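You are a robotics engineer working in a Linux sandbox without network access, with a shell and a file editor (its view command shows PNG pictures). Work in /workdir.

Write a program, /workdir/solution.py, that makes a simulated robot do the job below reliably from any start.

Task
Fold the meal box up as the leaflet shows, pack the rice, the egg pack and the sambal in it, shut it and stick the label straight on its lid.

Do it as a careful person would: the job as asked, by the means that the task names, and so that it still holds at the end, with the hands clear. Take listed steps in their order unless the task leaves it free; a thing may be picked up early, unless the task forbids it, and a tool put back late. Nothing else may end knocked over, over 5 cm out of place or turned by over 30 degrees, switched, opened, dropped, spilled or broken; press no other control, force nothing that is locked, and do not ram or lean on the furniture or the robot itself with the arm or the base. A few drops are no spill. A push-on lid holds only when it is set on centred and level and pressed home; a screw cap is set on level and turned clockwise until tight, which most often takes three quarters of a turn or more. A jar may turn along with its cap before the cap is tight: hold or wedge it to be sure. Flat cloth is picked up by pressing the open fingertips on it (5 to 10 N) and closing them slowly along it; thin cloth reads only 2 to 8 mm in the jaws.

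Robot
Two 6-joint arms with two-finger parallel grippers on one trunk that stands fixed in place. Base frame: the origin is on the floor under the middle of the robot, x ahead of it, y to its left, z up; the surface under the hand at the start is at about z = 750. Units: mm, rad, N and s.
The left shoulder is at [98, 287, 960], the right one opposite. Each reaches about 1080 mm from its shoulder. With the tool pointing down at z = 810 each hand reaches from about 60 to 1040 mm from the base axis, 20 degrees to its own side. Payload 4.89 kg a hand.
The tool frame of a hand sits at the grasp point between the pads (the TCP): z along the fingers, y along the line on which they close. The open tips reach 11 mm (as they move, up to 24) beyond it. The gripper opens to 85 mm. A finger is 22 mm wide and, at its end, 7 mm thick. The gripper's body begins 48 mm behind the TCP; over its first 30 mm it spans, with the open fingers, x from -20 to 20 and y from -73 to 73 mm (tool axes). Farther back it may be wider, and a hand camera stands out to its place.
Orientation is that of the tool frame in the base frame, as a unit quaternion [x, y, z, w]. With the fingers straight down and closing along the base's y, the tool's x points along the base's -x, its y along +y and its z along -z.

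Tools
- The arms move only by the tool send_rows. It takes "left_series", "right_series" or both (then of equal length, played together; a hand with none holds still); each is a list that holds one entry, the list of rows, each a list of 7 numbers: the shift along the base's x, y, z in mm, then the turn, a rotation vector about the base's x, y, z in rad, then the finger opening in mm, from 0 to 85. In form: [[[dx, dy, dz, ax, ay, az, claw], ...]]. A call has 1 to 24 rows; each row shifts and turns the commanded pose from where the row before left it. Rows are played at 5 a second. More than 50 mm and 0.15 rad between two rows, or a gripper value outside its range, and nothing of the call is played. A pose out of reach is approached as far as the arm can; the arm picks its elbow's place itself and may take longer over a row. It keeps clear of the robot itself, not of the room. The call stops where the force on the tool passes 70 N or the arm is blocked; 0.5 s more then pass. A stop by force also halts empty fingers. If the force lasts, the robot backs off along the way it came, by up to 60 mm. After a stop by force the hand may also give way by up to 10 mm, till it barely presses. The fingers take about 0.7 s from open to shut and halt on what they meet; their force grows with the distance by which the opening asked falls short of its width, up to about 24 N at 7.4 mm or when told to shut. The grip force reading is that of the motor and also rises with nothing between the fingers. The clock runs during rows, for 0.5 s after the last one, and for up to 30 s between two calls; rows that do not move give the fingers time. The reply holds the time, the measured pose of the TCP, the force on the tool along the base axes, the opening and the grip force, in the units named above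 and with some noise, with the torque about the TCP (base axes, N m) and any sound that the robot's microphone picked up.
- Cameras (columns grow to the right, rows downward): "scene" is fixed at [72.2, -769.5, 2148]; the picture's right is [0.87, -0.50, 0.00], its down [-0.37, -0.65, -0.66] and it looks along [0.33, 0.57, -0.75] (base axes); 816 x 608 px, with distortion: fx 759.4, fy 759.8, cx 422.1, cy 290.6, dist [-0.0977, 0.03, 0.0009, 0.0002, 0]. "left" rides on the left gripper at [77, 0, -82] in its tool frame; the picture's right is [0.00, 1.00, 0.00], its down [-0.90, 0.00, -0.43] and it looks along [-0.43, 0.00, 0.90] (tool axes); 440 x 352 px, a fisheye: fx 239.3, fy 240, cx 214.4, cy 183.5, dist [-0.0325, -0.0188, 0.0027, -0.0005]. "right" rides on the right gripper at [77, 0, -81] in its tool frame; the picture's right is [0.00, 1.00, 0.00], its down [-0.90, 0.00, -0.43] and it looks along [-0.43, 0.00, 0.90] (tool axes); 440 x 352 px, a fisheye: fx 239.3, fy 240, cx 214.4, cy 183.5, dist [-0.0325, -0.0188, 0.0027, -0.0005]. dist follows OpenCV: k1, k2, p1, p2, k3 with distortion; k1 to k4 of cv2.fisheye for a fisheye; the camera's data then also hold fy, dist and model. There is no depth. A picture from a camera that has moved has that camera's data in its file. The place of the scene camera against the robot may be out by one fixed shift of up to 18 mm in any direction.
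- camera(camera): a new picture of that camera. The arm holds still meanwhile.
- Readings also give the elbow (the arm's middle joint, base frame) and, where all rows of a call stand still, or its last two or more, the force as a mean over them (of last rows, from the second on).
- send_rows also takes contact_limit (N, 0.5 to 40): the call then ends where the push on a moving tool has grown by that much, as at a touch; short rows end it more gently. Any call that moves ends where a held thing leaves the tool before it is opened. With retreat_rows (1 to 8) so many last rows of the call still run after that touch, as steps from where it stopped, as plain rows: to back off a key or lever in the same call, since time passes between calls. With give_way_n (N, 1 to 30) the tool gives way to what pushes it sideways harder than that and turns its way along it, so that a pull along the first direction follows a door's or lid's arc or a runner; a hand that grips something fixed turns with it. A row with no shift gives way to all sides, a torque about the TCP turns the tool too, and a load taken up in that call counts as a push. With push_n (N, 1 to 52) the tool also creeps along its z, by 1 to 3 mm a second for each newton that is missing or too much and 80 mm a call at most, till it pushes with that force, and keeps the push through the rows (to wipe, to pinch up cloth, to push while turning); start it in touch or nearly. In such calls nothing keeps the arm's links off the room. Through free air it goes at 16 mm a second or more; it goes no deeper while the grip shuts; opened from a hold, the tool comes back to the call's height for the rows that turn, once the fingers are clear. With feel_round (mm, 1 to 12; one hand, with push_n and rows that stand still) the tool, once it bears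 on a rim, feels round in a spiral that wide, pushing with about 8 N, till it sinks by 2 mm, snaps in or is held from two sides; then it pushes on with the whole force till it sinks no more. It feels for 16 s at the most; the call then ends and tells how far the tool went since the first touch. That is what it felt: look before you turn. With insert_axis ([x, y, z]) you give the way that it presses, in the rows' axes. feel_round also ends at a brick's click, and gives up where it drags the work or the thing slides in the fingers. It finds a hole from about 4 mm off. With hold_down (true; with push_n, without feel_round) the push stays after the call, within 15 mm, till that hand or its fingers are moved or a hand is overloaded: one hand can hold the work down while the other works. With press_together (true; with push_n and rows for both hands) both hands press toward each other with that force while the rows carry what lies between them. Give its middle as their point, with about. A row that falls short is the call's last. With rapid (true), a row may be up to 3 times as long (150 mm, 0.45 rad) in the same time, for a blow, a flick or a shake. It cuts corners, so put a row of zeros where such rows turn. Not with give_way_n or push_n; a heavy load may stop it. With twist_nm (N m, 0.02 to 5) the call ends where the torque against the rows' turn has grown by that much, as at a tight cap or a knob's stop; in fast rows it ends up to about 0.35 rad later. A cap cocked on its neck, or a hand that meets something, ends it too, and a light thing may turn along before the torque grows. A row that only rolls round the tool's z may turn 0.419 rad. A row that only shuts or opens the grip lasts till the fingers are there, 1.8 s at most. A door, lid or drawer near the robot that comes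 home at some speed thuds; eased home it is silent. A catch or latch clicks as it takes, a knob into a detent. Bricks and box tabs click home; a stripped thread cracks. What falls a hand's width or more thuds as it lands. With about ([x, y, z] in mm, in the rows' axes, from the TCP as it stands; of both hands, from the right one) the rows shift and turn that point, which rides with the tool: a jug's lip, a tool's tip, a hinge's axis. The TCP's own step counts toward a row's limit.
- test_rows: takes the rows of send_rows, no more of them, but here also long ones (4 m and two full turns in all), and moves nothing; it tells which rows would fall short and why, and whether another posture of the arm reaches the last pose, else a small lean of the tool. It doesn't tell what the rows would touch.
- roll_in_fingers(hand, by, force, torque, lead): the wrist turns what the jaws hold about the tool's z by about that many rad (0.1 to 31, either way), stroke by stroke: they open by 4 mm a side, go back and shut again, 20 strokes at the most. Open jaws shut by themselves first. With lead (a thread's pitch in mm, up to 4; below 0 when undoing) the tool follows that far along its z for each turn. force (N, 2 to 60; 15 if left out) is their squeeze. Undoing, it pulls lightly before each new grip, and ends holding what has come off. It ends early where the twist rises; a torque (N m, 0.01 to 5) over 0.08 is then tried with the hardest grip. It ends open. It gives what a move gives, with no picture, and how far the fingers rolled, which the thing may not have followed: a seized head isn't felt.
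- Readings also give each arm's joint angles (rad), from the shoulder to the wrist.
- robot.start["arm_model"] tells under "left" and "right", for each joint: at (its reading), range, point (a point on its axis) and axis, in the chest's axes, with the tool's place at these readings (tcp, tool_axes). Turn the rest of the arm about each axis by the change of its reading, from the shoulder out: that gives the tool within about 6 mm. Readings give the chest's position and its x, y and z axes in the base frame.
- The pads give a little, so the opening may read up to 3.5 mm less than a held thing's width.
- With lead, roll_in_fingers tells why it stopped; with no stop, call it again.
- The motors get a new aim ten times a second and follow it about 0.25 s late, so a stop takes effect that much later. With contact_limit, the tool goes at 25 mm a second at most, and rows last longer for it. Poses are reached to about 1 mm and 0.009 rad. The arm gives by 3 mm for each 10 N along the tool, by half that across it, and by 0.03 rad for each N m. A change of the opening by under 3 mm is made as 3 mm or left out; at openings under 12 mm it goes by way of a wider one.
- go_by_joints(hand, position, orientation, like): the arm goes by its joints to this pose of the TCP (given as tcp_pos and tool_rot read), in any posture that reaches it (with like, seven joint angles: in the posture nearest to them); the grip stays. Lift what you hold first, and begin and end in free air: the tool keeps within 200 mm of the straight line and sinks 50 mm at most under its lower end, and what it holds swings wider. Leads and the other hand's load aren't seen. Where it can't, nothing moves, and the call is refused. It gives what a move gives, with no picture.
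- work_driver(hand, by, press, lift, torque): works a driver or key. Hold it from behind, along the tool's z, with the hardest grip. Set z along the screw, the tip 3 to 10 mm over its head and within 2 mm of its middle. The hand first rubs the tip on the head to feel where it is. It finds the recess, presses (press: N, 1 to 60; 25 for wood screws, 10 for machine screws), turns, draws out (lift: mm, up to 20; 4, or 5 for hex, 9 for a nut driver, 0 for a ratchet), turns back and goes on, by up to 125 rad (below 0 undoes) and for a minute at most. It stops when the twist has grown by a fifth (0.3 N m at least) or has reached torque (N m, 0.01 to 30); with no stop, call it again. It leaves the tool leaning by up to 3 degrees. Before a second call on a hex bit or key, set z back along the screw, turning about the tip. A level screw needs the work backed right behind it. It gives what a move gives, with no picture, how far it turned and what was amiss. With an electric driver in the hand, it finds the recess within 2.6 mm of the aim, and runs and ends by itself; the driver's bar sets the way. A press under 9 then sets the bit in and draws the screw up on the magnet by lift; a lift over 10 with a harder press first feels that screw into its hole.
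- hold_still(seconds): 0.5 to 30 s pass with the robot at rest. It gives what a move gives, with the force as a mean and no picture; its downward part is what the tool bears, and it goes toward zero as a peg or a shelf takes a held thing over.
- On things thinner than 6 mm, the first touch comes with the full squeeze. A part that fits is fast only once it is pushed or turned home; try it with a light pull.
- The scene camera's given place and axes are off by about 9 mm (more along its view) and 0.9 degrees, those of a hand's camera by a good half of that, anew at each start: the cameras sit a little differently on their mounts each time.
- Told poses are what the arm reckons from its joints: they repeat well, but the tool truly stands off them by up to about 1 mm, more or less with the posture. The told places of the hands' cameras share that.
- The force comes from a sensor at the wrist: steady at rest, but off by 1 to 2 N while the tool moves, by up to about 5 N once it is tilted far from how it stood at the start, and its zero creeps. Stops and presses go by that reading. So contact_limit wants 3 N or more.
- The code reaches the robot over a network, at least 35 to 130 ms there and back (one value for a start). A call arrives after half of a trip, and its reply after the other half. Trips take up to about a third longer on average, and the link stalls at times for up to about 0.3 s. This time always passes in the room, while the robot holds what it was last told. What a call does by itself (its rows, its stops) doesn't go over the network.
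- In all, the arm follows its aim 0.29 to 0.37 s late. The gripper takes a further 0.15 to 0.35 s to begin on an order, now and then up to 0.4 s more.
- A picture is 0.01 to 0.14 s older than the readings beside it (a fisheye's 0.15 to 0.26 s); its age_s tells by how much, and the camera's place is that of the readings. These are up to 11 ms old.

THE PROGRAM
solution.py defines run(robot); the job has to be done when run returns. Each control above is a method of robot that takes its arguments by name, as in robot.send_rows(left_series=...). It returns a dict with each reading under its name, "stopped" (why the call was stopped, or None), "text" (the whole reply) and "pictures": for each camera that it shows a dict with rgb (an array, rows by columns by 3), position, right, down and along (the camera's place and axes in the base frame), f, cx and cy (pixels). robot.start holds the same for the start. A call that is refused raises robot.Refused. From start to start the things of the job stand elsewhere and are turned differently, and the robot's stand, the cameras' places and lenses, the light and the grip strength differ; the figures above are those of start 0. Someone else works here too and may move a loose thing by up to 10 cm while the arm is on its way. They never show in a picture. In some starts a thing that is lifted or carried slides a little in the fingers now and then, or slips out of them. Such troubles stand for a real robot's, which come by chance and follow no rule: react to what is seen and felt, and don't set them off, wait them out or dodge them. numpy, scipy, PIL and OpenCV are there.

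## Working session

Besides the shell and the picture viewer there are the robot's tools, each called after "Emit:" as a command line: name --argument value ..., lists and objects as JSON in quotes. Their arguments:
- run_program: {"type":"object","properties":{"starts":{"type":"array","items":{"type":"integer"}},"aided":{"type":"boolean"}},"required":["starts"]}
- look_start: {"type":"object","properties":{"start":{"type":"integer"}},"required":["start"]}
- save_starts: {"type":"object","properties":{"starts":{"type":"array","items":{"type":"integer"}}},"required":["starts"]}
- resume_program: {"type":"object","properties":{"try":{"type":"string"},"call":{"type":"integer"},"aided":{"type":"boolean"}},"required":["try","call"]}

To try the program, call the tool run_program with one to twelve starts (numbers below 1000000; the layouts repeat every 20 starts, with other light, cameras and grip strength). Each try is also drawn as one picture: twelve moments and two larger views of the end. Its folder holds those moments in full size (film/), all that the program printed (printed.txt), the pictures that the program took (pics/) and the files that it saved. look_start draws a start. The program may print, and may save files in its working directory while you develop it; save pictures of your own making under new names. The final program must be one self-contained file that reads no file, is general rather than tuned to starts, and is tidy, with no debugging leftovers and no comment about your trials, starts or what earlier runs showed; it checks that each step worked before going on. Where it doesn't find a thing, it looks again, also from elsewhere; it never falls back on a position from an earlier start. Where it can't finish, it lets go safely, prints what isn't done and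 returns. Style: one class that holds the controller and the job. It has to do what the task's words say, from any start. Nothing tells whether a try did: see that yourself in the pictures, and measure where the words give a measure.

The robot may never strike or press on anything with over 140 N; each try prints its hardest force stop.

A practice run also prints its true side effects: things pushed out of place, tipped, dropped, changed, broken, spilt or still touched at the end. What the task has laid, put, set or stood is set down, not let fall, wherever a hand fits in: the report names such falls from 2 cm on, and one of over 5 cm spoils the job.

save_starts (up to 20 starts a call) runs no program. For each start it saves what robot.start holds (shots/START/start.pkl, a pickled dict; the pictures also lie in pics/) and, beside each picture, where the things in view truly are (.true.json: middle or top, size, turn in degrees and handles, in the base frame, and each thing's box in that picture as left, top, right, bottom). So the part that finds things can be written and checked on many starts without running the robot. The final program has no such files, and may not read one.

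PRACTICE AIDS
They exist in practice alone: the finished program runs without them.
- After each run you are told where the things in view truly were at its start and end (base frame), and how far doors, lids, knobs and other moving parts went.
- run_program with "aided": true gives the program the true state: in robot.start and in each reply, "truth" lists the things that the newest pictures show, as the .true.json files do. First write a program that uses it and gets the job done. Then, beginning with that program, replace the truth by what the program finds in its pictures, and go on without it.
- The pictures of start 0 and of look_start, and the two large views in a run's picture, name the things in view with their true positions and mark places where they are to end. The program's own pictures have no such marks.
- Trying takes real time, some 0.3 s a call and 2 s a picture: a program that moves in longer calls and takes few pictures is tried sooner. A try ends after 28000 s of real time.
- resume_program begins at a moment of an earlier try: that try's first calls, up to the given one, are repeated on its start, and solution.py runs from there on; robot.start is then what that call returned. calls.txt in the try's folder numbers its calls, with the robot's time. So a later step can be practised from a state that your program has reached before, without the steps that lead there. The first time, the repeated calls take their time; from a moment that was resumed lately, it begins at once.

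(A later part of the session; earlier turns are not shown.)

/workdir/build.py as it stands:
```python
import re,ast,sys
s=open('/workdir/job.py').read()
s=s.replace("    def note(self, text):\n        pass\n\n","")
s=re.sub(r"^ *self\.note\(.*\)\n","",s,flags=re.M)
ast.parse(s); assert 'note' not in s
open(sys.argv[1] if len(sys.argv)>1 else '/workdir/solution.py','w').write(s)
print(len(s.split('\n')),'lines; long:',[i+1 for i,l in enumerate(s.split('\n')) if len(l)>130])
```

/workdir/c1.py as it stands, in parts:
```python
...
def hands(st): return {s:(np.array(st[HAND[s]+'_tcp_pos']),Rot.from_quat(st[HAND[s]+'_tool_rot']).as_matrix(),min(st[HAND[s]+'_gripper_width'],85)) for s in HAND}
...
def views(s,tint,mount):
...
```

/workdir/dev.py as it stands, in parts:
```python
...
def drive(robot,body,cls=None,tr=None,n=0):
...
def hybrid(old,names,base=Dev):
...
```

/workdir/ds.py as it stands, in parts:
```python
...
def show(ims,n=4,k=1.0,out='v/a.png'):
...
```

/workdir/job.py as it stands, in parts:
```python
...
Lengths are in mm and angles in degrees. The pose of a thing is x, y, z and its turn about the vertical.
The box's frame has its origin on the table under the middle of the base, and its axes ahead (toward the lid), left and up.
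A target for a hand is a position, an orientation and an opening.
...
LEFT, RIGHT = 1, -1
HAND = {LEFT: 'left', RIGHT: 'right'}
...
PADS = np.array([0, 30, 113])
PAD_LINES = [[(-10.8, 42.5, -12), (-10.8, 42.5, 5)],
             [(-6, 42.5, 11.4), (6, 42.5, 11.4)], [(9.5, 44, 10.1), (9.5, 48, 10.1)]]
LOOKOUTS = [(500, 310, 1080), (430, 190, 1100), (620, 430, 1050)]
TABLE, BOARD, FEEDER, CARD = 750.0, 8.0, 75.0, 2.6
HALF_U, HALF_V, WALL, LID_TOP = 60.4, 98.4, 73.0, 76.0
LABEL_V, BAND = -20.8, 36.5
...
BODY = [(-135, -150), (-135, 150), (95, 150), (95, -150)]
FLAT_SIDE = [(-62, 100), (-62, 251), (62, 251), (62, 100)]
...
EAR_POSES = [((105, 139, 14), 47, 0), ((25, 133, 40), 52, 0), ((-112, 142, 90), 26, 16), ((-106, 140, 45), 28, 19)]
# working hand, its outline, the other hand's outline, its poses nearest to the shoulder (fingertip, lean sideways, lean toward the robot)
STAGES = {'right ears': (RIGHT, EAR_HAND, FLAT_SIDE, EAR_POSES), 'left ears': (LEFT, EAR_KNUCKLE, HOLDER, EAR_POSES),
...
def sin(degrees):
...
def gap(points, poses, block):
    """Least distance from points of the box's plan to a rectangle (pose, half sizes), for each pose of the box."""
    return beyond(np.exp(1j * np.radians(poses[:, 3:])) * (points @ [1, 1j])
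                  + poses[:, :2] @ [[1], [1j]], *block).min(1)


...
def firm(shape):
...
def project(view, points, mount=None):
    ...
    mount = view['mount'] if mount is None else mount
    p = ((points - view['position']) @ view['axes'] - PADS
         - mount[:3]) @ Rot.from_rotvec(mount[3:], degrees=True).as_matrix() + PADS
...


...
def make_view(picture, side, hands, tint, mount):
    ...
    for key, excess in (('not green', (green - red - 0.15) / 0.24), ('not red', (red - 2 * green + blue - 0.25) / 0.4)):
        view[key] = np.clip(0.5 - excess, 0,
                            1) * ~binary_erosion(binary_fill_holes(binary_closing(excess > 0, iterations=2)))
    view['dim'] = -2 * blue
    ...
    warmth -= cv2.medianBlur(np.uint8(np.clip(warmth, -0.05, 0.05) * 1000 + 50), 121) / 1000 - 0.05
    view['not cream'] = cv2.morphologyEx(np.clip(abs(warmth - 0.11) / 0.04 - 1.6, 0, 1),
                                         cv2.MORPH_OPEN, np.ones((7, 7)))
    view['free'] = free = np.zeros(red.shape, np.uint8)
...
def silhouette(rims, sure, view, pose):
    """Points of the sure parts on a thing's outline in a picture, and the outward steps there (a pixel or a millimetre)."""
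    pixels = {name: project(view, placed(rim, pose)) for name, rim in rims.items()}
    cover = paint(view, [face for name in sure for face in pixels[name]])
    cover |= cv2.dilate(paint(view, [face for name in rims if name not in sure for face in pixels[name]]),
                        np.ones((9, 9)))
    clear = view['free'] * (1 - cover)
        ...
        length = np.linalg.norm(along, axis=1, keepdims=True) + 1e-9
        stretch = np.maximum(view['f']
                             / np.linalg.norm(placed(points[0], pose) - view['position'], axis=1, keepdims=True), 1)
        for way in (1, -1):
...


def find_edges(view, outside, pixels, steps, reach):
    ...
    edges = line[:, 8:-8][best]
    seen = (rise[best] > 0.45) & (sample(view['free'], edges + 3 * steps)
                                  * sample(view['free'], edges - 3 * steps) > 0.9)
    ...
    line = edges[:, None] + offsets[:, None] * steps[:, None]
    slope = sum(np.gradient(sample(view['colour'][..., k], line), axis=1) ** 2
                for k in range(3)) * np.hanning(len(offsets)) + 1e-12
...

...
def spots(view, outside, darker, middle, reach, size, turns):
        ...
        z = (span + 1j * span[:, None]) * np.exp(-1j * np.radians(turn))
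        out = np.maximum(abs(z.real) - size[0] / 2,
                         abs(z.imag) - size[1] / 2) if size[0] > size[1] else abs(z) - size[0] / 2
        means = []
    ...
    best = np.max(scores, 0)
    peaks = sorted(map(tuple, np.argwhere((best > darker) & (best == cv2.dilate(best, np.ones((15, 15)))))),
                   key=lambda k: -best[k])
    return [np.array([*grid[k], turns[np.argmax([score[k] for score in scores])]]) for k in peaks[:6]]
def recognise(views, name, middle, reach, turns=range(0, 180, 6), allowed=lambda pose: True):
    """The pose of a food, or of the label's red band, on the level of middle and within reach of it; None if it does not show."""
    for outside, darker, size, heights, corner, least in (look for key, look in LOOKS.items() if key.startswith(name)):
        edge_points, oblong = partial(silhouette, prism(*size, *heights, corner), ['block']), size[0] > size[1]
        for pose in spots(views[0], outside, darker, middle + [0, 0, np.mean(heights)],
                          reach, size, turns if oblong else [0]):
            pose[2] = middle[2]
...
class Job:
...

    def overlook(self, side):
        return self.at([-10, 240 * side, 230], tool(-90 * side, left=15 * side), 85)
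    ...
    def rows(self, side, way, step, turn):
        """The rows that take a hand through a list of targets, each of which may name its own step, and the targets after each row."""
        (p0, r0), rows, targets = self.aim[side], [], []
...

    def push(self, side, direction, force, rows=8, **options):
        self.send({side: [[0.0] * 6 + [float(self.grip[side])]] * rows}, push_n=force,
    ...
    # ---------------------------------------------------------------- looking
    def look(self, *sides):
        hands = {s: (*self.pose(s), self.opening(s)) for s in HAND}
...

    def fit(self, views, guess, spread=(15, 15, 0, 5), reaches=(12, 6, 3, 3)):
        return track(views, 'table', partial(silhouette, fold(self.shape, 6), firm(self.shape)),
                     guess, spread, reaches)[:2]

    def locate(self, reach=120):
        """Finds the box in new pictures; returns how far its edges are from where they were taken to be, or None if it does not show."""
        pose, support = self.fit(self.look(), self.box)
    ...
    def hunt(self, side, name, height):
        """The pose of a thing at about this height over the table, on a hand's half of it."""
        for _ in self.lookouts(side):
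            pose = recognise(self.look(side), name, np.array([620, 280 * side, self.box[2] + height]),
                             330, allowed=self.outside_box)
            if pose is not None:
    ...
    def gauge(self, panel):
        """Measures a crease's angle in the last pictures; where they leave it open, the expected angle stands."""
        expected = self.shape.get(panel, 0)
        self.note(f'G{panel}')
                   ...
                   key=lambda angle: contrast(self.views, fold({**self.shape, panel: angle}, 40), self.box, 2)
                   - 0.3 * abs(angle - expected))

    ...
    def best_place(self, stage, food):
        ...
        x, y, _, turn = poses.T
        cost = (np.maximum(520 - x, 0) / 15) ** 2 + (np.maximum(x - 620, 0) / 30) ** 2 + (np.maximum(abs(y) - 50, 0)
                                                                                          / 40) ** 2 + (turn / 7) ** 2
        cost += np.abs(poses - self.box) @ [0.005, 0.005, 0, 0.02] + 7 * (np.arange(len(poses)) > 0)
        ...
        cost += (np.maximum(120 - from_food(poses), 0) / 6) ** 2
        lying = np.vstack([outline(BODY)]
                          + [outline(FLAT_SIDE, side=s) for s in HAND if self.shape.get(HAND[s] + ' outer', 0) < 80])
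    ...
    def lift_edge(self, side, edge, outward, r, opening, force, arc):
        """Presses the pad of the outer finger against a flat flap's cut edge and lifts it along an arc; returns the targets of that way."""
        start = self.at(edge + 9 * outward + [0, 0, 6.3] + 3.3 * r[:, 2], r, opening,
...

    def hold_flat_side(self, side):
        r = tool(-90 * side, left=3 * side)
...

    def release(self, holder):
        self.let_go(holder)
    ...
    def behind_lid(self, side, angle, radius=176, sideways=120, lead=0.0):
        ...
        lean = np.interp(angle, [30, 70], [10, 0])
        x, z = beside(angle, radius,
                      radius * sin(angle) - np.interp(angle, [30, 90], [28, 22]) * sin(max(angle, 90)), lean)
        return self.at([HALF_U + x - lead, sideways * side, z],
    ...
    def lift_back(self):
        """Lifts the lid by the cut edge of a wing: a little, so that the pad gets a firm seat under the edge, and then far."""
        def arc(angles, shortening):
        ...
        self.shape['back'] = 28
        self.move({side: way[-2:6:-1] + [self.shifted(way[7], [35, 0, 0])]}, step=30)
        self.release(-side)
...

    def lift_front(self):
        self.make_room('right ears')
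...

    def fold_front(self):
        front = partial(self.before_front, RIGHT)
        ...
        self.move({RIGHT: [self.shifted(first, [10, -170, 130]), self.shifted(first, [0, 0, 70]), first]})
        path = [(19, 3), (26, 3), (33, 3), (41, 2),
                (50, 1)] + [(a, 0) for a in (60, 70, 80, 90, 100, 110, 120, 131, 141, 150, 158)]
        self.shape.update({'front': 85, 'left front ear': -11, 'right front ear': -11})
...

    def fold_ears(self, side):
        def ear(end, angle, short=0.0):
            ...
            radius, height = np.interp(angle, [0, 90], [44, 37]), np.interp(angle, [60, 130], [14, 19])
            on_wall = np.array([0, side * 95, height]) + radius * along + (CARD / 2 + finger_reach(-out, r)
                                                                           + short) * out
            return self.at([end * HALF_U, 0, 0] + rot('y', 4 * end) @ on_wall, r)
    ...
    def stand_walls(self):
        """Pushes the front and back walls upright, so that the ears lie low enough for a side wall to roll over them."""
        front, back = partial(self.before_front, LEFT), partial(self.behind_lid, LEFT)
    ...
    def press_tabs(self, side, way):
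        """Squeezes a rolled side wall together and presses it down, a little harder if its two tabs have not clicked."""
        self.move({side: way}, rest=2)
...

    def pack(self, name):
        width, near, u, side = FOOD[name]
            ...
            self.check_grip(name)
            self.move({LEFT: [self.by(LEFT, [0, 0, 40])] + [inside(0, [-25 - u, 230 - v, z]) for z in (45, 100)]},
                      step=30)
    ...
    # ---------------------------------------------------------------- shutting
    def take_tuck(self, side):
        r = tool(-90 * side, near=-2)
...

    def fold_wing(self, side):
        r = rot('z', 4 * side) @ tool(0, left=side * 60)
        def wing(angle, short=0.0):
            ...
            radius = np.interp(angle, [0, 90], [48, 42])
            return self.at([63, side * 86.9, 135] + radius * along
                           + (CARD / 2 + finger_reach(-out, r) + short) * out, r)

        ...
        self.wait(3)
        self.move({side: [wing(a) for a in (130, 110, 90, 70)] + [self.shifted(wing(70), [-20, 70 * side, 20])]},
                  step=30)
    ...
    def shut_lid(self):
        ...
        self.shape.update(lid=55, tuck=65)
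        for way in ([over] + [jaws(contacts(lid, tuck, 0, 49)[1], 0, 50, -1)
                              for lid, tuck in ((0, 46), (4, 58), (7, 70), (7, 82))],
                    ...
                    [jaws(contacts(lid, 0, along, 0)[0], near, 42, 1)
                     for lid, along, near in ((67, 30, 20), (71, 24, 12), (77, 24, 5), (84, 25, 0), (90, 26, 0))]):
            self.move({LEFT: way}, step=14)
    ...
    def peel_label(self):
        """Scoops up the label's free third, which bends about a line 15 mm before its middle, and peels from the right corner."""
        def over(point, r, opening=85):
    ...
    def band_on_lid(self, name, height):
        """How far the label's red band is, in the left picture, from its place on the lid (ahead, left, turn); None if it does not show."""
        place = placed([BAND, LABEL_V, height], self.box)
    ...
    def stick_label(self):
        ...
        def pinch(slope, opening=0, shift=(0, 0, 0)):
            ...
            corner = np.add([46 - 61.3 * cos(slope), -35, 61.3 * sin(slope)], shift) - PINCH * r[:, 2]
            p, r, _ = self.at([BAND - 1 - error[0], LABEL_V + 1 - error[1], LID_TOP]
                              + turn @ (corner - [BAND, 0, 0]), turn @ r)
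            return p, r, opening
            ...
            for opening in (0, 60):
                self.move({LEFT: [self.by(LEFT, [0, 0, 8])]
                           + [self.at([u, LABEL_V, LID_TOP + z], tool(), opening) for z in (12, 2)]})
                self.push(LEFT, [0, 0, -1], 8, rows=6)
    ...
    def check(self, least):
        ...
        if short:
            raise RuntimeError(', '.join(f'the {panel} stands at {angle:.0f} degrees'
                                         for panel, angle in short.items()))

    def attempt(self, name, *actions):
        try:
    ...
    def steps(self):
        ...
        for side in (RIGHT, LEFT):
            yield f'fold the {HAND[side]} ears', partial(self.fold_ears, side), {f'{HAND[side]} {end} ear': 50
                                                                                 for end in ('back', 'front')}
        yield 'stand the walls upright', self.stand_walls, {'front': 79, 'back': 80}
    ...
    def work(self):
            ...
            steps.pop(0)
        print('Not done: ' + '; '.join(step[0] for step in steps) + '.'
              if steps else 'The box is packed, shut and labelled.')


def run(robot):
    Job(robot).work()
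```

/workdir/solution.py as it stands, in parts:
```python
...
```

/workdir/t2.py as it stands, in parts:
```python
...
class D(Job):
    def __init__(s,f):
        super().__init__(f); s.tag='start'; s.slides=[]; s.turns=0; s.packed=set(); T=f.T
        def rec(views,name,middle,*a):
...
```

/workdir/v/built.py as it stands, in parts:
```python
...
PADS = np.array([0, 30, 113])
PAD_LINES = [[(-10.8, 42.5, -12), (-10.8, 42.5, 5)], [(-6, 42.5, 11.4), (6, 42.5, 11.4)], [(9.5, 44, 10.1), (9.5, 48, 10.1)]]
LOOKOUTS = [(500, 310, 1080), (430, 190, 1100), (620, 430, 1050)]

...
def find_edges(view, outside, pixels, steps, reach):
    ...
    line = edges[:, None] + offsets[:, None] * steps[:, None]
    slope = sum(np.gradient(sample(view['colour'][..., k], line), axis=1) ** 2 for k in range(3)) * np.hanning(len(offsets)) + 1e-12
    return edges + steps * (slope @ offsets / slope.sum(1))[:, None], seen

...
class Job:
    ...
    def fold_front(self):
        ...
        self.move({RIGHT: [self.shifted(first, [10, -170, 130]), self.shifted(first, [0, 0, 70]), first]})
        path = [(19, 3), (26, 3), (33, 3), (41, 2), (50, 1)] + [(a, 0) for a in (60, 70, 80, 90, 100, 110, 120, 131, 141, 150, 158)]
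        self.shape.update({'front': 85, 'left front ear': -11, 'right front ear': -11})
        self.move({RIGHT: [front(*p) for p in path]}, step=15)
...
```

```bash
cd /workdir; python - <<'E'
s=open('job.py').read()
def rep(a,b,n=1):
    global s
    assert s.count(a)==n,(a,s.count(a)); s=s.replace(a,b)
def between(a,b,new):
    global s
    assert s.count(a)==1,(a,s.count(a))
    i=s.index(a); j=s.index(b,i)+len(b); s=s[:i]+new+s[j:]
rep("The box's frame has its origin on the table under the middle of the base, and its axes ahead (toward the lid), left and up.",
    "The box's frame stands on the table under the middle of the base; its axes point ahead (to the lid), left and up.")
rep("# working hand, its outline, the other hand's outline, its poses nearest to the shoulder (fingertip, lean sideways, lean toward the robot)",
    "# working hand, its outline, the other hand's outline, and the working hand's poses nearest to its shoulder\n# (fingertip, lean sideways, lean toward the robot)")
rep('"""Points of the sure parts on a thing\'s outline in a picture, and the outward steps there (a pixel or a millimetre)."""',
    '"""Points of the sure parts on a thing\'s outline in a picture, and the outward steps there (a pixel or 1 mm)."""')
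rep('"""The pose of a food, or of the label\'s red band, on the level of middle and within reach of it; None if it does not show."""',
    '"""The pose of a food, or of the label\'s red band, level with middle and within reach of it; None if unseen."""')
rep('"""The rows that take a hand through a list of targets, each of which may name its own step, and the targets after each row."""',
    '"""The rows that take a hand through targets (each may name its own step), and the target after each row."""')
rep('"""Finds the box in new pictures; returns how far its edges are from where they were taken to be, or None if it does not show."""',
    '"""Finds the box in new pictures; returns how far it is from where it was taken to be, or None if unseen."""')
rep('"""Presses the pad of the outer finger against a flat flap\'s cut edge and lifts it along an arc; returns the targets of that way."""',
    '"""Presses the outer finger\'s pad on a flat flap\'s cut edge and lifts it along an arc; returns that way."""')
rep('"""Lifts the lid by the cut edge of a wing: a little, so that the pad gets a firm seat under the edge, and then far."""',
    '"""Lifts the lid by a wing\'s cut edge: a little, to give the pad a firm seat under the edge, and then far."""')
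rep('"""Pushes the front and back walls upright, so that the ears lie low enough for a side wall to roll over them."""',
    '"""Pushes the front and back walls upright, so that the ears lie low enough for a side to roll over them."""')
rep('"""Squeezes a rolled side wall together and presses it down, a little harder if its two tabs have not clicked."""',
    '"""Squeezes a rolled side wall together and presses it down, harder if its two tabs have not clicked."""')
rep('"""Scoops up the label\'s free third, which bends about a line 15 mm before its middle, and peels from the right corner."""',
    '"""Scoops up the label\'s free third, which bends 15 mm before its middle, and peels from the right corner."""')
rep('"""How far the label\'s red band is, in the left picture, from its place on the lid (ahead, left, turn); None if it does not show."""',
    '"""How far the label\'s red band shows from its place on the lid (ahead, left, turn); None if unseen."""')
between("PAD_LINES = ","(9.5, 48, 10.1)]]",'''PAD_LINES = [[(-10.8, 42.5, -12), (-10.8, 42.5, 5)], [(-6, 42.5, 11.4), (6, 42.5, 11.4)],
             [(9.5, 44, 10.1), (9.5, 48, 10.1)]]''')
between("    return beyond(np.exp(1j",".min(1)",'''    places = np.exp(1j * np.radians(poses[:, 3:])) * (points @ [1, 1j]) + poses[:, :2] @ [[1], [1j]]
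    return beyond(places, *block).min(1)''')
between("    p = ((points - view['position'])","+ PADS",'''    turn = Rot.from_rotvec(mount[3:], degrees=True).as_matrix()
    p = ((points - view['position']) @ view['axes'] - PADS - mount[:3]) @ turn + PADS''')
between("        view[key] = np.clip(0.5 - excess","iterations=2)))",'''        patches = binary_fill_holes(binary_closing(excess > 0, iterations=2))
        view[key] = np.clip(0.5 - excess, 0, 1) * ~binary_erosion(patches)''')
between("    view['not cream'] = cv2","np.ones((7, 7)))",'''    not_cream = np.clip(abs(warmth - 0.11) / 0.04 - 1.6, 0, 1)
    view['not cream'] = cv2.morphologyEx(not_cream, cv2.MORPH_OPEN, np.ones((7, 7)))''')
between("    cover |= cv2.dilate(","np.ones((9, 9)))",'''    unsure = paint(view, [face for name in rims if name not in sure for face in pixels[name]])
    cover |= cv2.dilate(unsure, np.ones((9, 9)))''')
between("        stretch = np.maximum(","keepdims=True), 1)",'''        distance = np.linalg.norm(placed(points[0], pose) - view['position'], axis=1, keepdims=True)
        stretch = np.maximum(view['f'] / distance, 1)''')
between("    seen = (rise[best] > 0.45)","> 0.9)",'''    free = sample(view['free'], edges + 3 * steps) * sample(view['free'], edges - 3 * steps)
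    seen = (rise[best] > 0.45) & (free > 0.9)''')
between("    slope = sum(np.gradient","1e-12",'''    slope = sum(np.gradient(sample(view['colour'][..., k], line), axis=1) ** 2 for k in range(3))
    slope = slope * np.hanning(len(offsets)) + 1e-12''')
between("        out = np.maximum(abs(z.real)","else abs(z) - size[0] / 2",'''        if size[0] > size[1]:
            out = np.maximum(abs(z.real) - size[0] / 2, abs(z.imag) - size[1] / 2)
        else:
            out = abs(z) - size[0] / 2''')
between("    peaks = sorted(map(tuple","-best[k])",'''    peaks = np.argwhere((best > darker) & (best == cv2.dilate(best, np.ones((15, 15)))))
    peaks = sorted(map(tuple, peaks), key=lambda k: -best[k])''')
between("        for pose in spots(views[0]","else [0]):",'''        level = middle + [0, 0, np.mean(heights)]
        for pose in spots(views[0], outside, darker, level, reach, size, turns if oblong else [0]):''')
between("        return track(views, 'table'","reaches)[:2]",'''        edge_points = partial(silhouette, fold(self.shape, 6), firm(self.shape))
        return track(views, 'table', edge_points, guess, spread, reaches)[:2]''')
between("        for _ in self.lookouts(side):","allowed=self.outside_box)",'''        middle = np.array([620, 280 * side, self.box[2] + height])
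        for _ in self.lookouts(side):
            pose = recognise(self.look(side), name, middle, 330, allowed=self.outside_box)''')
between("        expected = self.shape.get(panel, 0)","abs(angle - expected))",'''        def score(angle):
            rims = fold({**self.shape, panel: angle}, 40)
            return contrast(self.views, rims, self.box, 2) - 0.3 * abs(angle - self.shape.get(panel, 0))

        self.note(f'G{panel}')
        return max(np.arange(-25, 101, 2.5), key=score)''')
between("        cost = (np.maximum(520 - x","(turn / 7) ** 2",'''        cost = (np.maximum(520 - x, 0) / 15) ** 2 + (np.maximum(x - 620, 0) / 30) ** 2
        cost += (np.maximum(abs(y) - 50, 0) / 40) ** 2 + (turn / 7) ** 2''')
between("        lying = np.vstack([outline(BODY)]","< 80])",'''        flat = [s for s in HAND if self.shape.get(HAND[s] + ' outer', 0) < 80]
        lying = np.vstack([outline(BODY)] + [outline(FLAT_SIDE, side=s) for s in flat])''')
between("        x, z = beside(angle, radius,\n",", lean)",'''        height = radius * sin(angle) - np.interp(angle, [30, 90], [28, 22]) * sin(max(angle, 90))
        x, z = beside(angle, radius, height, lean)''')
between("        path = [(19, 3)","150, 158)]",'''        path = [(19, 3), (26, 3), (33, 3), (41, 2), (50, 1)]
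        path += [(a, 0) for a in (60, 70, 80, 90, 100, 110, 120, 131, 141, 150, 158)]''')
between("            on_wall = np.array","+ short) * out",'''            off = CARD / 2 + finger_reach(-out, r) + short
            on_wall = np.array([0, side * 95, height]) + radius * along + off * out''')
between("            return self.at([63, side * 86.9","* out, r)",'''            off = CARD / 2 + finger_reach(-out, r) + short
            return self.at([63, side * 86.9, 135] + radius * along + off * out, r)''')
between("            self.move({LEFT: [self.by(LEFT, [0, 0, 40])] + [inside","step=30)",'''            beside_box = [inside(0, [-25 - u, 230 - v, z]) for z in (45, 100)]
            self.move({LEFT: [self.by(LEFT, [0, 0, 40])] + beside_box}, step=30)''')
between("        self.move({side: [wing(a) for a in (130, 110, 90, 70)]","step=30)",'''        away = self.shifted(wing(70), [-20, 70 * side, 20])
        self.move({side: [wing(a) for a in (130, 110, 90, 70)] + [away]}, step=30)''')
between("        for way in ([over] + [jaws","(90, 26, 0))]):",'''        pull = [jaws(contacts(lid, tuck, 0, 49)[1], 0, 50, -1) for lid, tuck in ((0, 46), (4, 58), (7, 70), (7, 82))]
        bend = [jaws(contacts(lid, tuck, 0, 47)[1], -5, 48, -1) for lid, tuck in ((6, 93), (4, 104))]
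        swing = [astride(lid, 116) for lid in range(10, 65, 6)]
        close = [jaws(contacts(lid, 0, along, 0)[0], near, 42, 1)
                 for lid, along, near in ((67, 30, 20), (71, 24, 12), (77, 24, 5), (84, 25, 0), (90, 26, 0))]
        for way in ([over] + pull, bend + [astride(4, 116)], swing, close):''')
between("            p, r, _ = self.at([BAND - 1","turn @ r)",'''            band = [BAND - 1 - error[0], LABEL_V + 1 - error[1], LID_TOP]
            p, r, _ = self.at(band + turn @ (corner - [BAND, 0, 0]), turn @ r)''')
between("                self.move({LEFT: [self.by(LEFT, [0, 0, 8])]\n","(12, 2)]})",'''                down = [self.at([u, LABEL_V, LID_TOP + z], tool(), opening) for z in (12, 2)]
                self.move({LEFT: [self.by(LEFT, [0, 0, 8])] + down})''')
between("            raise RuntimeError(', '.join","short.items()))","            raise RuntimeError(', '.join(f'the {panel} stands at {a:.0f} degrees' for panel, a in short.items()))")
between("            yield f'fold the {HAND[side]} ears'","('back', 'front')}",'''            ears = {f'{HAND[side]} {end} ear': 50 for end in ('back', 'front')}
            yield f'fold the {HAND[side]} ears', partial(self.fold_ears, side), ears''')
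between("        print('Not done: '","labelled.')",'''        if steps:
            print('Not done: ' + '; '.join(step[0] for step in steps) + '.')
        else:
            print('The box is packed, shut and labelled.')''')
# docstrings
for head,doc in [
 ("def push(self, side, direction, force, rows=8, **options):","Lets a hand creep along a direction of the box's frame till it pushes with this force."),
 ("def overlook(self, side):","The target beside the box from which a hand's camera sees all of it."),
 ("def look(self, *sides):","Takes pictures with these hands' cameras, or with both."),
 ("def hold_flat_side(self, side):","Presses a side flap on the table, which leaves the base free."),
 ("def lift_front(self):","Lifts the front wall by its cut edge, so that a finger gets under it afterwards."),
 ("def fold_front(self):","Bends the front wall far past upright, so that it springs back to about upright."),
 ("def fold_ears(self, side):","Bends the two ears of one side far inward, so that they stay about square to their walls."),
 ("def pack(self, name):","Takes a food from wherever it lies and sets it down in its place in the box."),
 ("def take_tuck(self, side):","Pinches the upright tuck flap and holds the box down by it."),
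 ("def fold_wing(self, side):","Bends one of the lid's wings far inward while the other hand holds the lid."),
 ("def attempt(self, name, *actions):","Tells whether the actions ran to their end."),
 ("def fit(self, views, guess, spread=(15, 15, 0, 5), reaches=(12, 6, 3, 3)):","The box's pose near a guess, and the share of its outline that shows there."),
 ("def release(self, holder):","Takes the holding hand off the box, and raises both hands."),
 ]:
    rep("    "+head+"\n","    "+head+'\n        """'+doc+'"""\n')
open('job.py','w').write(s)
E
sed -i 's/len(l)>130/len(l)>120/' build.py; python build.py /tmp/sol.py; python - <<'E'
# replay of the last try's tape with the tidied code: the calls must be the same
import sys; sys.path.insert(0,'/workdir')
import os; os.makedirs('/tmp/dry',exist_ok=True); os.chdir('/tmp/dry')
from dev import *
import pickle
ref=pickle.load(open('/workdir/runs/070_start25/tape.pkl','rb'))
class R:
    class Refused(Exception): pass
    n=346; worst=0
    def __getattr__(s,nm):
        def f(**k):
            R.n+=1; a,b,c=ref[R.n]; assert a==nm and b.keys()==k.keys(),(R.n,a,nm)
            for q in k:
                if 'series' in q: R.worst=max(R.worst,np.abs(np.array(k[q])-np.array(b[q])).max())
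            return c
        return f
H=hybrid('job_063',['lift_back','lift_front','fold_ears','make_room','best_place','pack'])
drive(R(),lambda d:d.work(),H,tr='063_start25',n=346); print(R.n,R.worst)
E
OMP_NUM_THREADS=1 python t2.py | grep -v "^The" | tail -30
```

```text
1370 lines; long: []
Trouble (pack the sambal): the sambal is not held well
Trouble (pack the sambal): the sambal does not show in the box
Trouble (sambal): the sambal is not to be seen
The sambal was set down in the box and shows nowhere else.
The label lies 1 mm and 1.1 degrees from its place.
The box is packed, shut and labelled.
last: end real 20
529 0multiprocessing.pool.RemoteTraceback: 
"""
Traceback (most recent call last):
  File "/workdir/t2.py", line 40, in one
    f=Fake(n); d=D(f); f.job=d; d.work(); T=f.T; seen={}
                                ~~~~~~^^
  File "/workdir/job.py", line 1406, in work
    while steps and self.ensure(*steps[0]):
                    ~~~~~~~~~~~^^^^^^^^^^^
  File "/workdir/job.py", line 1375, in ensure
    finished = self.attempt(name, step)
  File "/workdir/job.py", line 1365, in attempt
    action()
    ~~~~~~^^
  File "/workdir/job.py", line 679, in survey
    rice, egg = (self.hunt(LEFT, name, BOARD) for name in ('rice', 'egg pack'))
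    ^^^^^^^^^
  File "/workdir/job.py", line 679, in <genexpr>
    rice, egg = (self.hunt(LEFT, name, BOARD) for name in ('rice', 'egg pack'))
                 ~~~~~~~~~^^^^^^^^^^^^^^^^^^^
  File "/workdir/job.py", line 628, in hunt
    pose = recognise(self.look(side), name, middle, 330, allowed=self.outside_box)
TypeError: D.__init__.<locals>.rec() got an unexpected keyword argument 'allowed'
"""

The above exception was the direct cause of the following exception:

Traceback (most recent call last):
  File "/workdir/t2.py", line 79, in <module>
    for r in p.imap(one,[int(a) for a in sys.argv[1:]] or range(20)): print(r,flush=True)
             ~~~~~~^^^^^^^^^^^^^^^^^^^^^^^^^^^^^^^^^^^^^^^^^^^^^^^^^
TypeError: D.__init__.<locals>.rec() got an unexpected keyword argument 'allowed'
```

```bash
cd /workdir; grep -n "def rec" t2.py; sed -i 's/def rec(\([^)]*\)):/def rec(\1,allowed=None):/' t2.py; grep -n "def rec" t2.py;  OMP_NUM_THREADS=1 python t2.py | grep -v "^The" | tail -30; head -c 1500 runs/063_start25/calls.txt; ls runs/063_start25
```

```text
10:        def rec(views,name,middle,*a):
10:        def rec(views,name,middle,*a,allowed=None):
1 0.1 s camera
2 0.3 s camera
3 2.5 s send_rows
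4 2.6 s camera
5 2.8 s camera
6 8.4 s send_rows
7 10.7 s send_rows
8 10.8 s camera
9 13.8 s send_rows
10 13.9 s camera
11 15.9 s send_rows
12 16.0 s camera
13 19.0 s send_rows
14 19.1 s camera
15 21.4 s send_rows
16 23.8 s send_rows
17 23.8 s camera
18 26.9 s send_rows
19 26.9 s camera
20 29.0 s send_rows
21 29.1 s camera
22 32.0 s send_rows
23 32.1 s camera
24 35.1 s send_rows
25 38.6 s send_rows
26 38.7 s camera
27 40.5 s send_rows
28 40.5 s camera
29 44.8 s send_rows
30 44.9 s camera
31 48.5 s send_rows
32 48.6 s camera
33 48.7 s camera
34 51.9 s send_rows
35 52.0 s camera
36 52.1 s camera
37 53.5 s send_rows
38 56.5 s send_rows
39 56.6 s camera
40 56.7 s camera
41 59.2 s send_rows
42 61.2 s send_rows
43 63.0 s send_rows
44 64.5 s send_rows
45 65.8 s send_rows
46 67.2 s send_rows
47 68.5 s send_rows
48 69.8 s send_rows
49 71.2 s send_rows
50 72.5 s send_rows
51 73.8 s send_rows
52 75.2 s send_rows
53 76.5 s send_rows
54 77.8 s send_rows
55 82.4 s send_rows
56 85.1 s send_rows
57 87.7 s send_rows
58 92.4 s send_rows
59 95.1 s send_rows
60 96.9 s send_rows
61 98.2 s send_rows
62 101.2 s send_rows
63 101.3 s camera
64 101.4 s camera
65 103.0 s send_rows
66 103.1 s camera
67 103.2 s camera
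68 104.6 s send_rows
69 107.0 s send_rows
70 107.0 s camera
71 107.2 s camera
72 110.0 s send_rows
73 115.5 s send_rows
74 117.2 s send_rows
75 121.8 s hold_still
76 124.8 s send_rows
77 127.0 s send_rows
78 128.9 s send_rows
79 130.1 s send_rocalls.txt
film
film.png
log.txt
pics
printed.txt
shots.pkl
solution.py
tape.pklmultiprocessing.pool.RemoteTraceback: 
"""
Traceback (most recent call last):
  File "/workdir/t2.py", line 40, in one
    f=Fake(n); d=D(f); f.job=d; d.work(); T=f.T; seen={}
                                ~~~~~~^^
  File "/workdir/job.py", line 1406, in work
    while steps and self.ensure(*steps[0]):
                    ~~~~~~~~~~~^^^^^^^^^^^
  File "/workdir/job.py", line 1375, in ensure
    finished = self.attempt(name, step)
  File "/workdir/job.py", line 1365, in attempt
    action()
    ~~~~~~^^
  File "/workdir/job.py", line 1138, in pack
    if not self.look_into_box(name):
           ~~~~~~~~~~~~~~~~~~^^^^^^
  File "/workdir/job.py", line 1069, in look_into_box
    self.packed[name] = (pose[:3] - self.origin) @ self.axes
    ~~~~~~~~~~~^^^^^^
TypeError: 'set' object does not support item assignment
"""

The above exception was the direct cause of the following exception:

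Traceback (most recent call last):
  File "/workdir/t2.py", line 79, in <module>
    for r in p.imap(one,[int(a) for a in sys.argv[1:]] or range(20)): print(r,flush=True)
             ~~~~~~^^^^^^^^^^^^^^^^^^^^^^^^^^^^^^^^^^^^^^^^^^^^^^^^^
TypeError: 'set' object does not support item assignment
```

```bash
cd /workdir; sed -i 's/s\.packed/s.bagged/g' t2.py; grep -n "packed\|bagged" t2.py fake.py dev.py | cut -c1-200;  OMP_NUM_THREADS=1 python t2.py | grep -v "^The" | tail -30
```

```text
t2.py:9:        super().__init__(f); s.tag='start'; s.slides=[]; s.turns=0; s.bagged=set(); T=f.T
t2.py:51:        if not L['tag'].startswith(('Fr','Fe','Fs','at rice','at egg pack','at sambal','gripped','placed','packed')):
5 t=573 calls=286 turns=0 [[580, 50, 0]]
    
6 t=597 calls=302 turns=0 [[507, 20, 25], [497, -20, -30], [517, 10, 25], [567, 30, 15]]
    side lift>l:elbow -2.68; Flabel>r:elbow -2.74; Flabel>r:limit2 0.12; scooped>r:elbow -2.68; pinched>r:elbow -2.68
7 t=601 calls=302 turns=0 [[511, -70, 25], [501, -150, -25], [491, -70, 15], [501, -50, -10]]
    
8 t=584 calls=295 turns=0 [[500, 50, -10], [520, 20, -5], [510, 20, -5]]
    
9 t=574 calls=288 turns=0 [[616, -20, -5], [546, -20, 0]]
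    
10 t=587 calls=293 turns=0 [[543, 70, 0], [523, 40, -5]]
    
11 t=627 calls=319 turns=2 [[480, -100, 15], [500, -90, 10], [510, -100, -5], [510, -110, 0]]
    held>r:elbow -2.67; ear held>r:elbow -2.69; out>r:elbow -2.68
12 t=574 calls=288 turns=0 [[510, 70, -5], [540, 40, 0]]
    
13 t=587 calls=295 turns=0 [[489, 60, -25], [509, 50, -10], [519, 40, -5]]
    side lift>l:board 8
14 t=576 calls=288 turns=0 [[521, 10, 10], [521, -40, 0]]
    
15 t=576 calls=286 turns=0 [[531, 40, 0]]
    ear held>l:elbow -2.69
16 t=584 calls=293 turns=0 [[627, -60, -20], [617, -20, 0]]
    side lift>r:feeder 4
17 t=573 calls=288 turns=0 [[514, 30, 5], [514, 10, -5]]
    
18 t=595 calls=300 turns=0 [[676, -50, 15], [576, -60, -5], [596, -60, -10]]
    
19 t=589 calls=295 turns=0 [[609, -60, 10], [519, -70, -10], [519, -10, 0]]
    side lift>l:board 8; side lift>r:feeder 7
```

```bash
cd /workdir; cat > mkrec.sh <<'E'
python build.py /tmp/sol.py && python - <<'P'
s=open('/tmp/sol.py').read()
a=s.index("def run(robot):")
s=s[:a]+'''class Recorder:
    def __init__(self, robot):
        self.robot, self.start, self.Refused = robot, robot.start, robot.Refused
        self.tape = [('start', {}, robot.start)]

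    def __getattr__(self, name):
        def call(**options):
            try:
                reply = getattr(self.robot, name)(**options)
            except self.Refused as refusal:
                self.tape.append((name, options, dict(refused=str(refusal))))
                raise
            self.tape.append((name, options, reply))
            return reply
        return call


def run(robot):
    import pickle
    recorder = Recorder(robot)
    try:
        Job(recorder).work()
    finally:
        with open('tape.pkl', 'wb') as file:
            pickle.dump(recorder.tape, file)
'''
open('/workdir/solution.py','w').write(s)
P
E
sh mkrec.sh; cp job.py job_071.py; python -c "import ast;ast.parse(open('solution.py').read())"
```

```text
1370 lines; long: []
```

Emit:
run_program --starts '[200,201,202,203,206,207,209,210,211,213,216,219]'

```text
start 200: the program ran to its end; ended at 800 s after 501 calls; force stops 0; side effects: none; picture: runs/071_start200/film.png
truly, at the start (base frame, mm): meal box middle [505.0, 119.0, 751.0], turned -92.0 degrees; rice middle [712.0, 333.0, 768.0], turned 15.0 degrees; meal box inside top [509.0, 119.0, 753.0], turned -92.0 degrees; egg pack middle [690.0, 415.0, 768.0], turned 15.0 degrees; sambal middle [670.0, 493.0, 767.0], turned 15.0 degrees; label middle [673.0, -202.0, 825.0], turned -94.0 degrees; meal box left inner wall middle [512.0, 333.0, 751.0], turned to 0.0 degrees (shut 90.0, open 0.0); meal box right inner wall middle [498.0, -95.0, 751.0], turned to 0.0 degrees (shut 90.0, open 0.0); meal box left wall top middle [511.0, 294.0, 751.0], turned to 0.0 degrees (shut 90.0, open 0.0); meal board middle [689.0, 420.0, 765.0], turned 15.0 degrees; meal box right wall top middle [499.0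, -56.0, 751.0], turned to 0.0 degrees (shut 90.0, open 0.0); meal box right outer wall middle [500.0, -16.0, 751.0], turned to -0.0 degrees (shut 90.0, open 0.0); meal box right back ear middle [596.0, -6.0, 751.0], turned to 0.0 degrees (shut 90.0, open 0.0); label feeder middle [710.0, -204.0, 787.0], turned -94.0 degrees; meal box left outer wall middle [509.0, 254.0, 751.0], turned to -0.0 degrees (shut 90.0, open 0.0); meal box right lid wing middle [693.0, -2.0, 751.0], turned to 0.0 degrees (shut 90.0, open 0.0)
truly, at the end (base frame, mm): label middle [513.0, -3.0, 824.0], turned -104.0 degrees; meal box left wall top middle [540.0, 111.0, 824.0], turned to 92.3 degrees (shut 90.0, open 0.0); meal box right wall top middle [493.0, -74.0, 824.0], turned to 93.4 degrees (shut 90.0, open 0.0); meal box left outer wall middle [541.0, 114.0, 788.0], turned to 89.6 degrees (shut 90.0, open 0.0); meal box right outer wall middle [493.0, -77.0, 788.0], turned to 89.6 degrees (shut 90.0, open 0.0); meal box left lid wing middle [540.0, 103.0, 795.0], turned to 89.2 degrees (shut 90.0, open 0.0); meal box right lid wing middle [497.0, -66.0, 795.0], turned to 89.2 degrees (shut 90.0, open 0.0); meal box left inner wall middle [539.0, 107.0, 788.0], turned to 87.1 degrees (shut 90.0, open 0.0); meal box right inner wall middle [494.0, -70.0, 788.0], turned to 86.1 degrees (shut 90.0, open 0.0); meal box lid middle [517.0, 19.0, 822.0], turned to 91.5 degrees (shut 90.0, open 0.0); meal board middle [689.0, 420.0, 765.0], turned 15.0 degrees; meal box front wall middle [458.0, 33.0, 788.0], turned to 89.4 degrees (shut 90.0, open 0.0); label feeder middle [710.0, -204.0, 787.0], turned -94.0 degrees
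truly, parts that move: meal box left inner wall turns from 90 (shut) to 0 (open) degrees: 0 at the start, -0.1 to 136.1 on the way, 87.1 at the end; meal box right inner wall turns from 90 (shut) to 0 (open) degrees: 0 at the start, 0 to 136.4 on the way, 86.1 at the end; meal box left wall top turns from 90 (shut) to 0 (open) degrees: 0 at the start, -0.5 to 94.4 on the way, 92.3 at the end; meal box right wall top turns from 90 (shut) to 0 (open) degrees: 0 at the start, -0.7 to 94.7 on the way, 93.4 at the end; meal box right outer wall turns from 90 (shut) to 0 (open) degrees: -0 at the start, -0.3 to 90.4 on the way, 89.6 at the end; meal box right back ear turns from 90 (shut) to 0 (open) degrees: 0 at the start, -41.4 to 149.6 on the way, 89.6 at the end; meal box left outer wall turns from 90 (shut) to 0 (open) degrees: -0 at the start, -0.1 to 90.3 on the way, 89.6 at the end; meal box right lid wing turns from 90 (shut) to 0 (open) degrees: 0 at the start, 0 to 150.7 on the way, 89.2 at the end
The label lies 2 mm and 1.1 degrees from its place.
The box is packed, shut and labelled.

start 201: the program ran to its end; ended at 853 s after 515 calls; force stops 0; side effects: none; picture: runs/071_start201/film.png
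truly, at the start (base frame, mm): meal box middle [425.0, -20.0, 751.0], turned -104.0 degrees; rice middle [581.0, 323.0, 768.0], turned -95.0 degrees; meal box inside top [429.0, -20.0, 753.0], turned -104.0 degrees; egg pack middle [666.0, 315.0, 768.0], turned -95.0 degrees; sambal middle [745.0, 307.0, 767.0], turned -95.0 degrees; label middle [609.0, -349.0, 825.0], turned -59.0 degrees; meal board middle [671.0, 314.0, 765.0], turned -95.0 degrees; meal box right back ear middle [489.0, -161.0, 751.0], turned to 0.0 degrees (shut 90.0, open 0.0); meal box right lid wing middle [585.0, -176.0, 751.0], turned to 0.0 degrees (shut 90.0, open 0.0); label feeder middle [640.0, -330.0, 787.0], turned -59.0 degrees; meal box right outer wall middle [393.0, -151.0, 751.0], turned to -0.0 degrees (shut 90.0, open 0.0); meal box right wall top middle [384.0, -189.0, 751.0], turned to 0.0 degrees (shut 90.0, open 0.0); meal box back wall middle [519.0, -42.0, 751.0], turned to -0.0 degrees (shut 90.0, open 0.0); meal box right inner wall middle [374.0, -228.0, 751.0], turned to 0.0 degrees (shut 90.0, open 0.0); meal box lid middle [612.0, -65.0, 751.0], turned to -0.0 degrees (shut 90.0, open 0.0); meal box left inner wall middle [475.0, 189.0, 751.0], turned to 0.0 degrees (shut 90.0, open 0.0)
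truly, at the end (base frame, mm): label middle [519.0, -60.0, 824.0], turned -100.0 degrees; meal box right wall top middle [506.0, -133.0, 824.0], turned to 93.2 degrees (shut 90.0, open 0.0); meal box left wall top middle [536.0, 55.0, 824.0], turned to 92.2 degrees (shut 90.0, open 0.0); meal box right outer wall middle [505.0, -136.0, 788.0], turned to 89.6 degrees (shut 90.0, open 0.0); meal box left outer wall middle [536.0, 58.0, 788.0], turned to 89.6 degrees (shut 90.0, open 0.0); meal box right inner wall middle [506.0, -129.0, 788.0], turned to 86.2 degrees (shut 90.0, open 0.0); meal box left inner wall middle [535.0, 51.0, 788.0], turned to 87.2 degrees (shut 90.0, open 0.0); label feeder middle [640.0, -330.0, 787.0], turned -59.0 degrees; meal board middle [671.0, 314.0, 765.0], turned -95.0 degrees; meal box lid middle [521.0, -39.0, 822.0], turned to 91.5 degrees (shut 90.0, open 0.0); meal box front wall middle [461.0, -29.0, 788.0], turned to 89.4 degrees (shut 90.0, open 0.0); meal box tuck flap middle [464.0, -30.0, 787.0], turned to 88.1 degrees (shut 90.0, open 0.0)
truly, parts that move: meal box right back ear turns from 90 (shut) to 0 (open) degrees: 0 at the start, -42 to 152.6 on the way, 89.6 at the end; meal box right lid wing turns from 90 (shut) to 0 (open) degrees: 0 at the start, 0 to 149.1 on the way, 89.2 at the end; meal box right outer wall turns from 90 (shut) to 0 (open) degrees: -0 at the start, -0 to 90.3 on the way, 89.6 at the end; meal box right wall top turns from 90 (shut) to 0 (open) degrees: 0 at the start, -0.6 to 94.5 on the way, 93.2 at the end; meal box back wall turns from 90 (shut) to 0 (open) degrees: -0 at the start, -0 to 152.1 on the way, 90.8 at the end; meal box right inner wall turns from 90 (shut) to 0 (open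) degrees: 0 at the start, 0 to 136.6 on the way, 86.2 at the end; meal box lid turns from 90 (shut) to 0 (open) degrees: -0 at the start, -1.1 to 91.5 on the way, 91.5 at the end; meal box left inner wall turns from 90 (shut) to 0 (open) degrees: 0 at the start, 0 to 134.5 on the way, 87.2 at the end
The label lies 0 mm and 1.2 degrees from its place.
The box is packed, shut and labelled.

start 202: the program ran to its end; ended at 802 s after 528 calls; force stops 0; side effects: none; picture: runs/071_start202/film.png
truly, at the start (base frame, mm): meal box middle [476.0, -20.0, 751.0], turned -101.0 degrees; rice middle [637.0, 351.0, 768.0], turned -102.0 degrees; meal box inside top [480.0, -20.0, 753.0], turned -101.0 degrees; egg pack middle [720.0, 334.0, 768.0], turned -102.0 degrees; sambal middle [799.0, 318.0, 767.0], turned -102.0 degrees; label middle [625.0, -317.0, 825.0], turned -110.0 degrees; meal box right back ear middle [546.0, -158.0, 751.0], turned to 0.0 degrees (shut 90.0, open 0.0); meal box right outer wall middle [450.0, -152.0, 751.0], turned to -0.0 degrees (shut 90.0, open 0.0); meal box right lid wing middle [642.0, -169.0, 751.0], turned to 0.0 degrees (shut 90.0, open 0.0); meal box right wall top middle [442.0, -191.0, 751.0], turned to 0.0 degrees (shut 90.0, open 0.0); meal box back wall middle [571.0, -39.0, 751.0], turned to -0.0 degrees (shut 90.0, open 0.0); meal box left inner wall middle [517.0, 190.0, 751.0], turned to 0.0 degrees (shut 90.0, open 0.0); meal box right inner wall middle [434.0, -230.0, 751.0], turned to 0.0 degrees (shut 90.0, open 0.0); meal box lid middle [665.0, -57.0, 751.0], turned to -0.0 degrees (shut 90.0, open 0.0); meal box left wall top middle [510.0, 152.0, 751.0], turned to 0.0 degrees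 (shut 90.0, open 0.0); label feeder middle [660.0, -329.0, 787.0], turned -110.0 degrees
truly, at the end (base frame, mm): label middle [518.0, -9.0, 824.0], turned -96.0 degrees; meal box left wall top middle [530.0, 105.0, 824.0], turned to 92.4 degrees (shut 90.0, open 0.0); meal box right wall top middle [510.0, -84.0, 824.0], turned to 93.3 degrees (shut 90.0, open 0.0); meal box left outer wall middle [530.0, 109.0, 788.0], turned to 89.6 degrees (shut 90.0, open 0.0); meal box right outer wall middle [510.0, -87.0, 788.0], turned to 89.6 degrees (shut 90.0, open 0.0); meal box left lid wing middle [531.0, 97.0, 795.0], turned to 89.2 degrees (shut 90.0, open 0.0); meal box left inner wall middle [529.0, 102.0, 788.0], turned to 87.1 degrees (shut 90.0, open 0.0); meal box right inner wall middle [511.0, -80.0, 788.0], turned to 86.1 degrees (shut 90.0, open 0.0); label feeder middle [660.0, -329.0, 787.0], turned -110.0 degrees; meal box lid middle [521.0, 11.0, 822.0], turned to 91.5 degrees (shut 90.0, open 0.0); meal box front wall middle [459.0, 17.0, 788.0], turned to 89.4 degrees (shut 90.0, open 0.0); meal board middle [725.0, 333.0, 765.0], turned -102.0 degrees
truly, parts that move: meal box right back ear turns from 90 (shut) to 0 (open) degrees: 0 at the start, -40.6 to 146.1 on the way, 89.5 at the end; meal box right outer wall turns from 90 (shut) to 0 (open) degrees: -0 at the start, -0.1 to 90.3 on the way, 89.6 at the end; meal box right lid wing turns from 90 (shut) to 0 (open) degrees: 0 at the start, 0 to 149.7 on the way, 89.2 at the end; meal box right wall top turns from 90 (shut) to 0 (open) degrees: 0 at the start, -0.4 to 94.7 on the way, 93.3 at the end; meal box back wall turns from 90 (shut) to 0 (open) degrees: -0 at the start, -0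 to 151.8 on the way, 90.8 at the end; meal box left inner wall turns from 90 (shut) to 0 (open) degrees: 0 at the start, 0 to 136.1 on the way, 87.1 at the end; meal box right inner wall turns from 90 (shut) to 0 (open) degrees: 0 at the start, 0 to 135.7 on the way, 86.1 at the end; meal box lid turns from 90 (shut) to 0 (open) degrees: -0 at the start, -1.7 to 91.5 on the way, 91.5 at the end
Trouble (pack the sambal): the sambal is not held well
The label lies 0 mm and 0.3 degrees from its place.
The box is packed, shut and labelled.

start 203: the program ran to its end; ended at 916 s after 567 calls; force stops 0; side effects: none; picture: runs/071_start203/film.png
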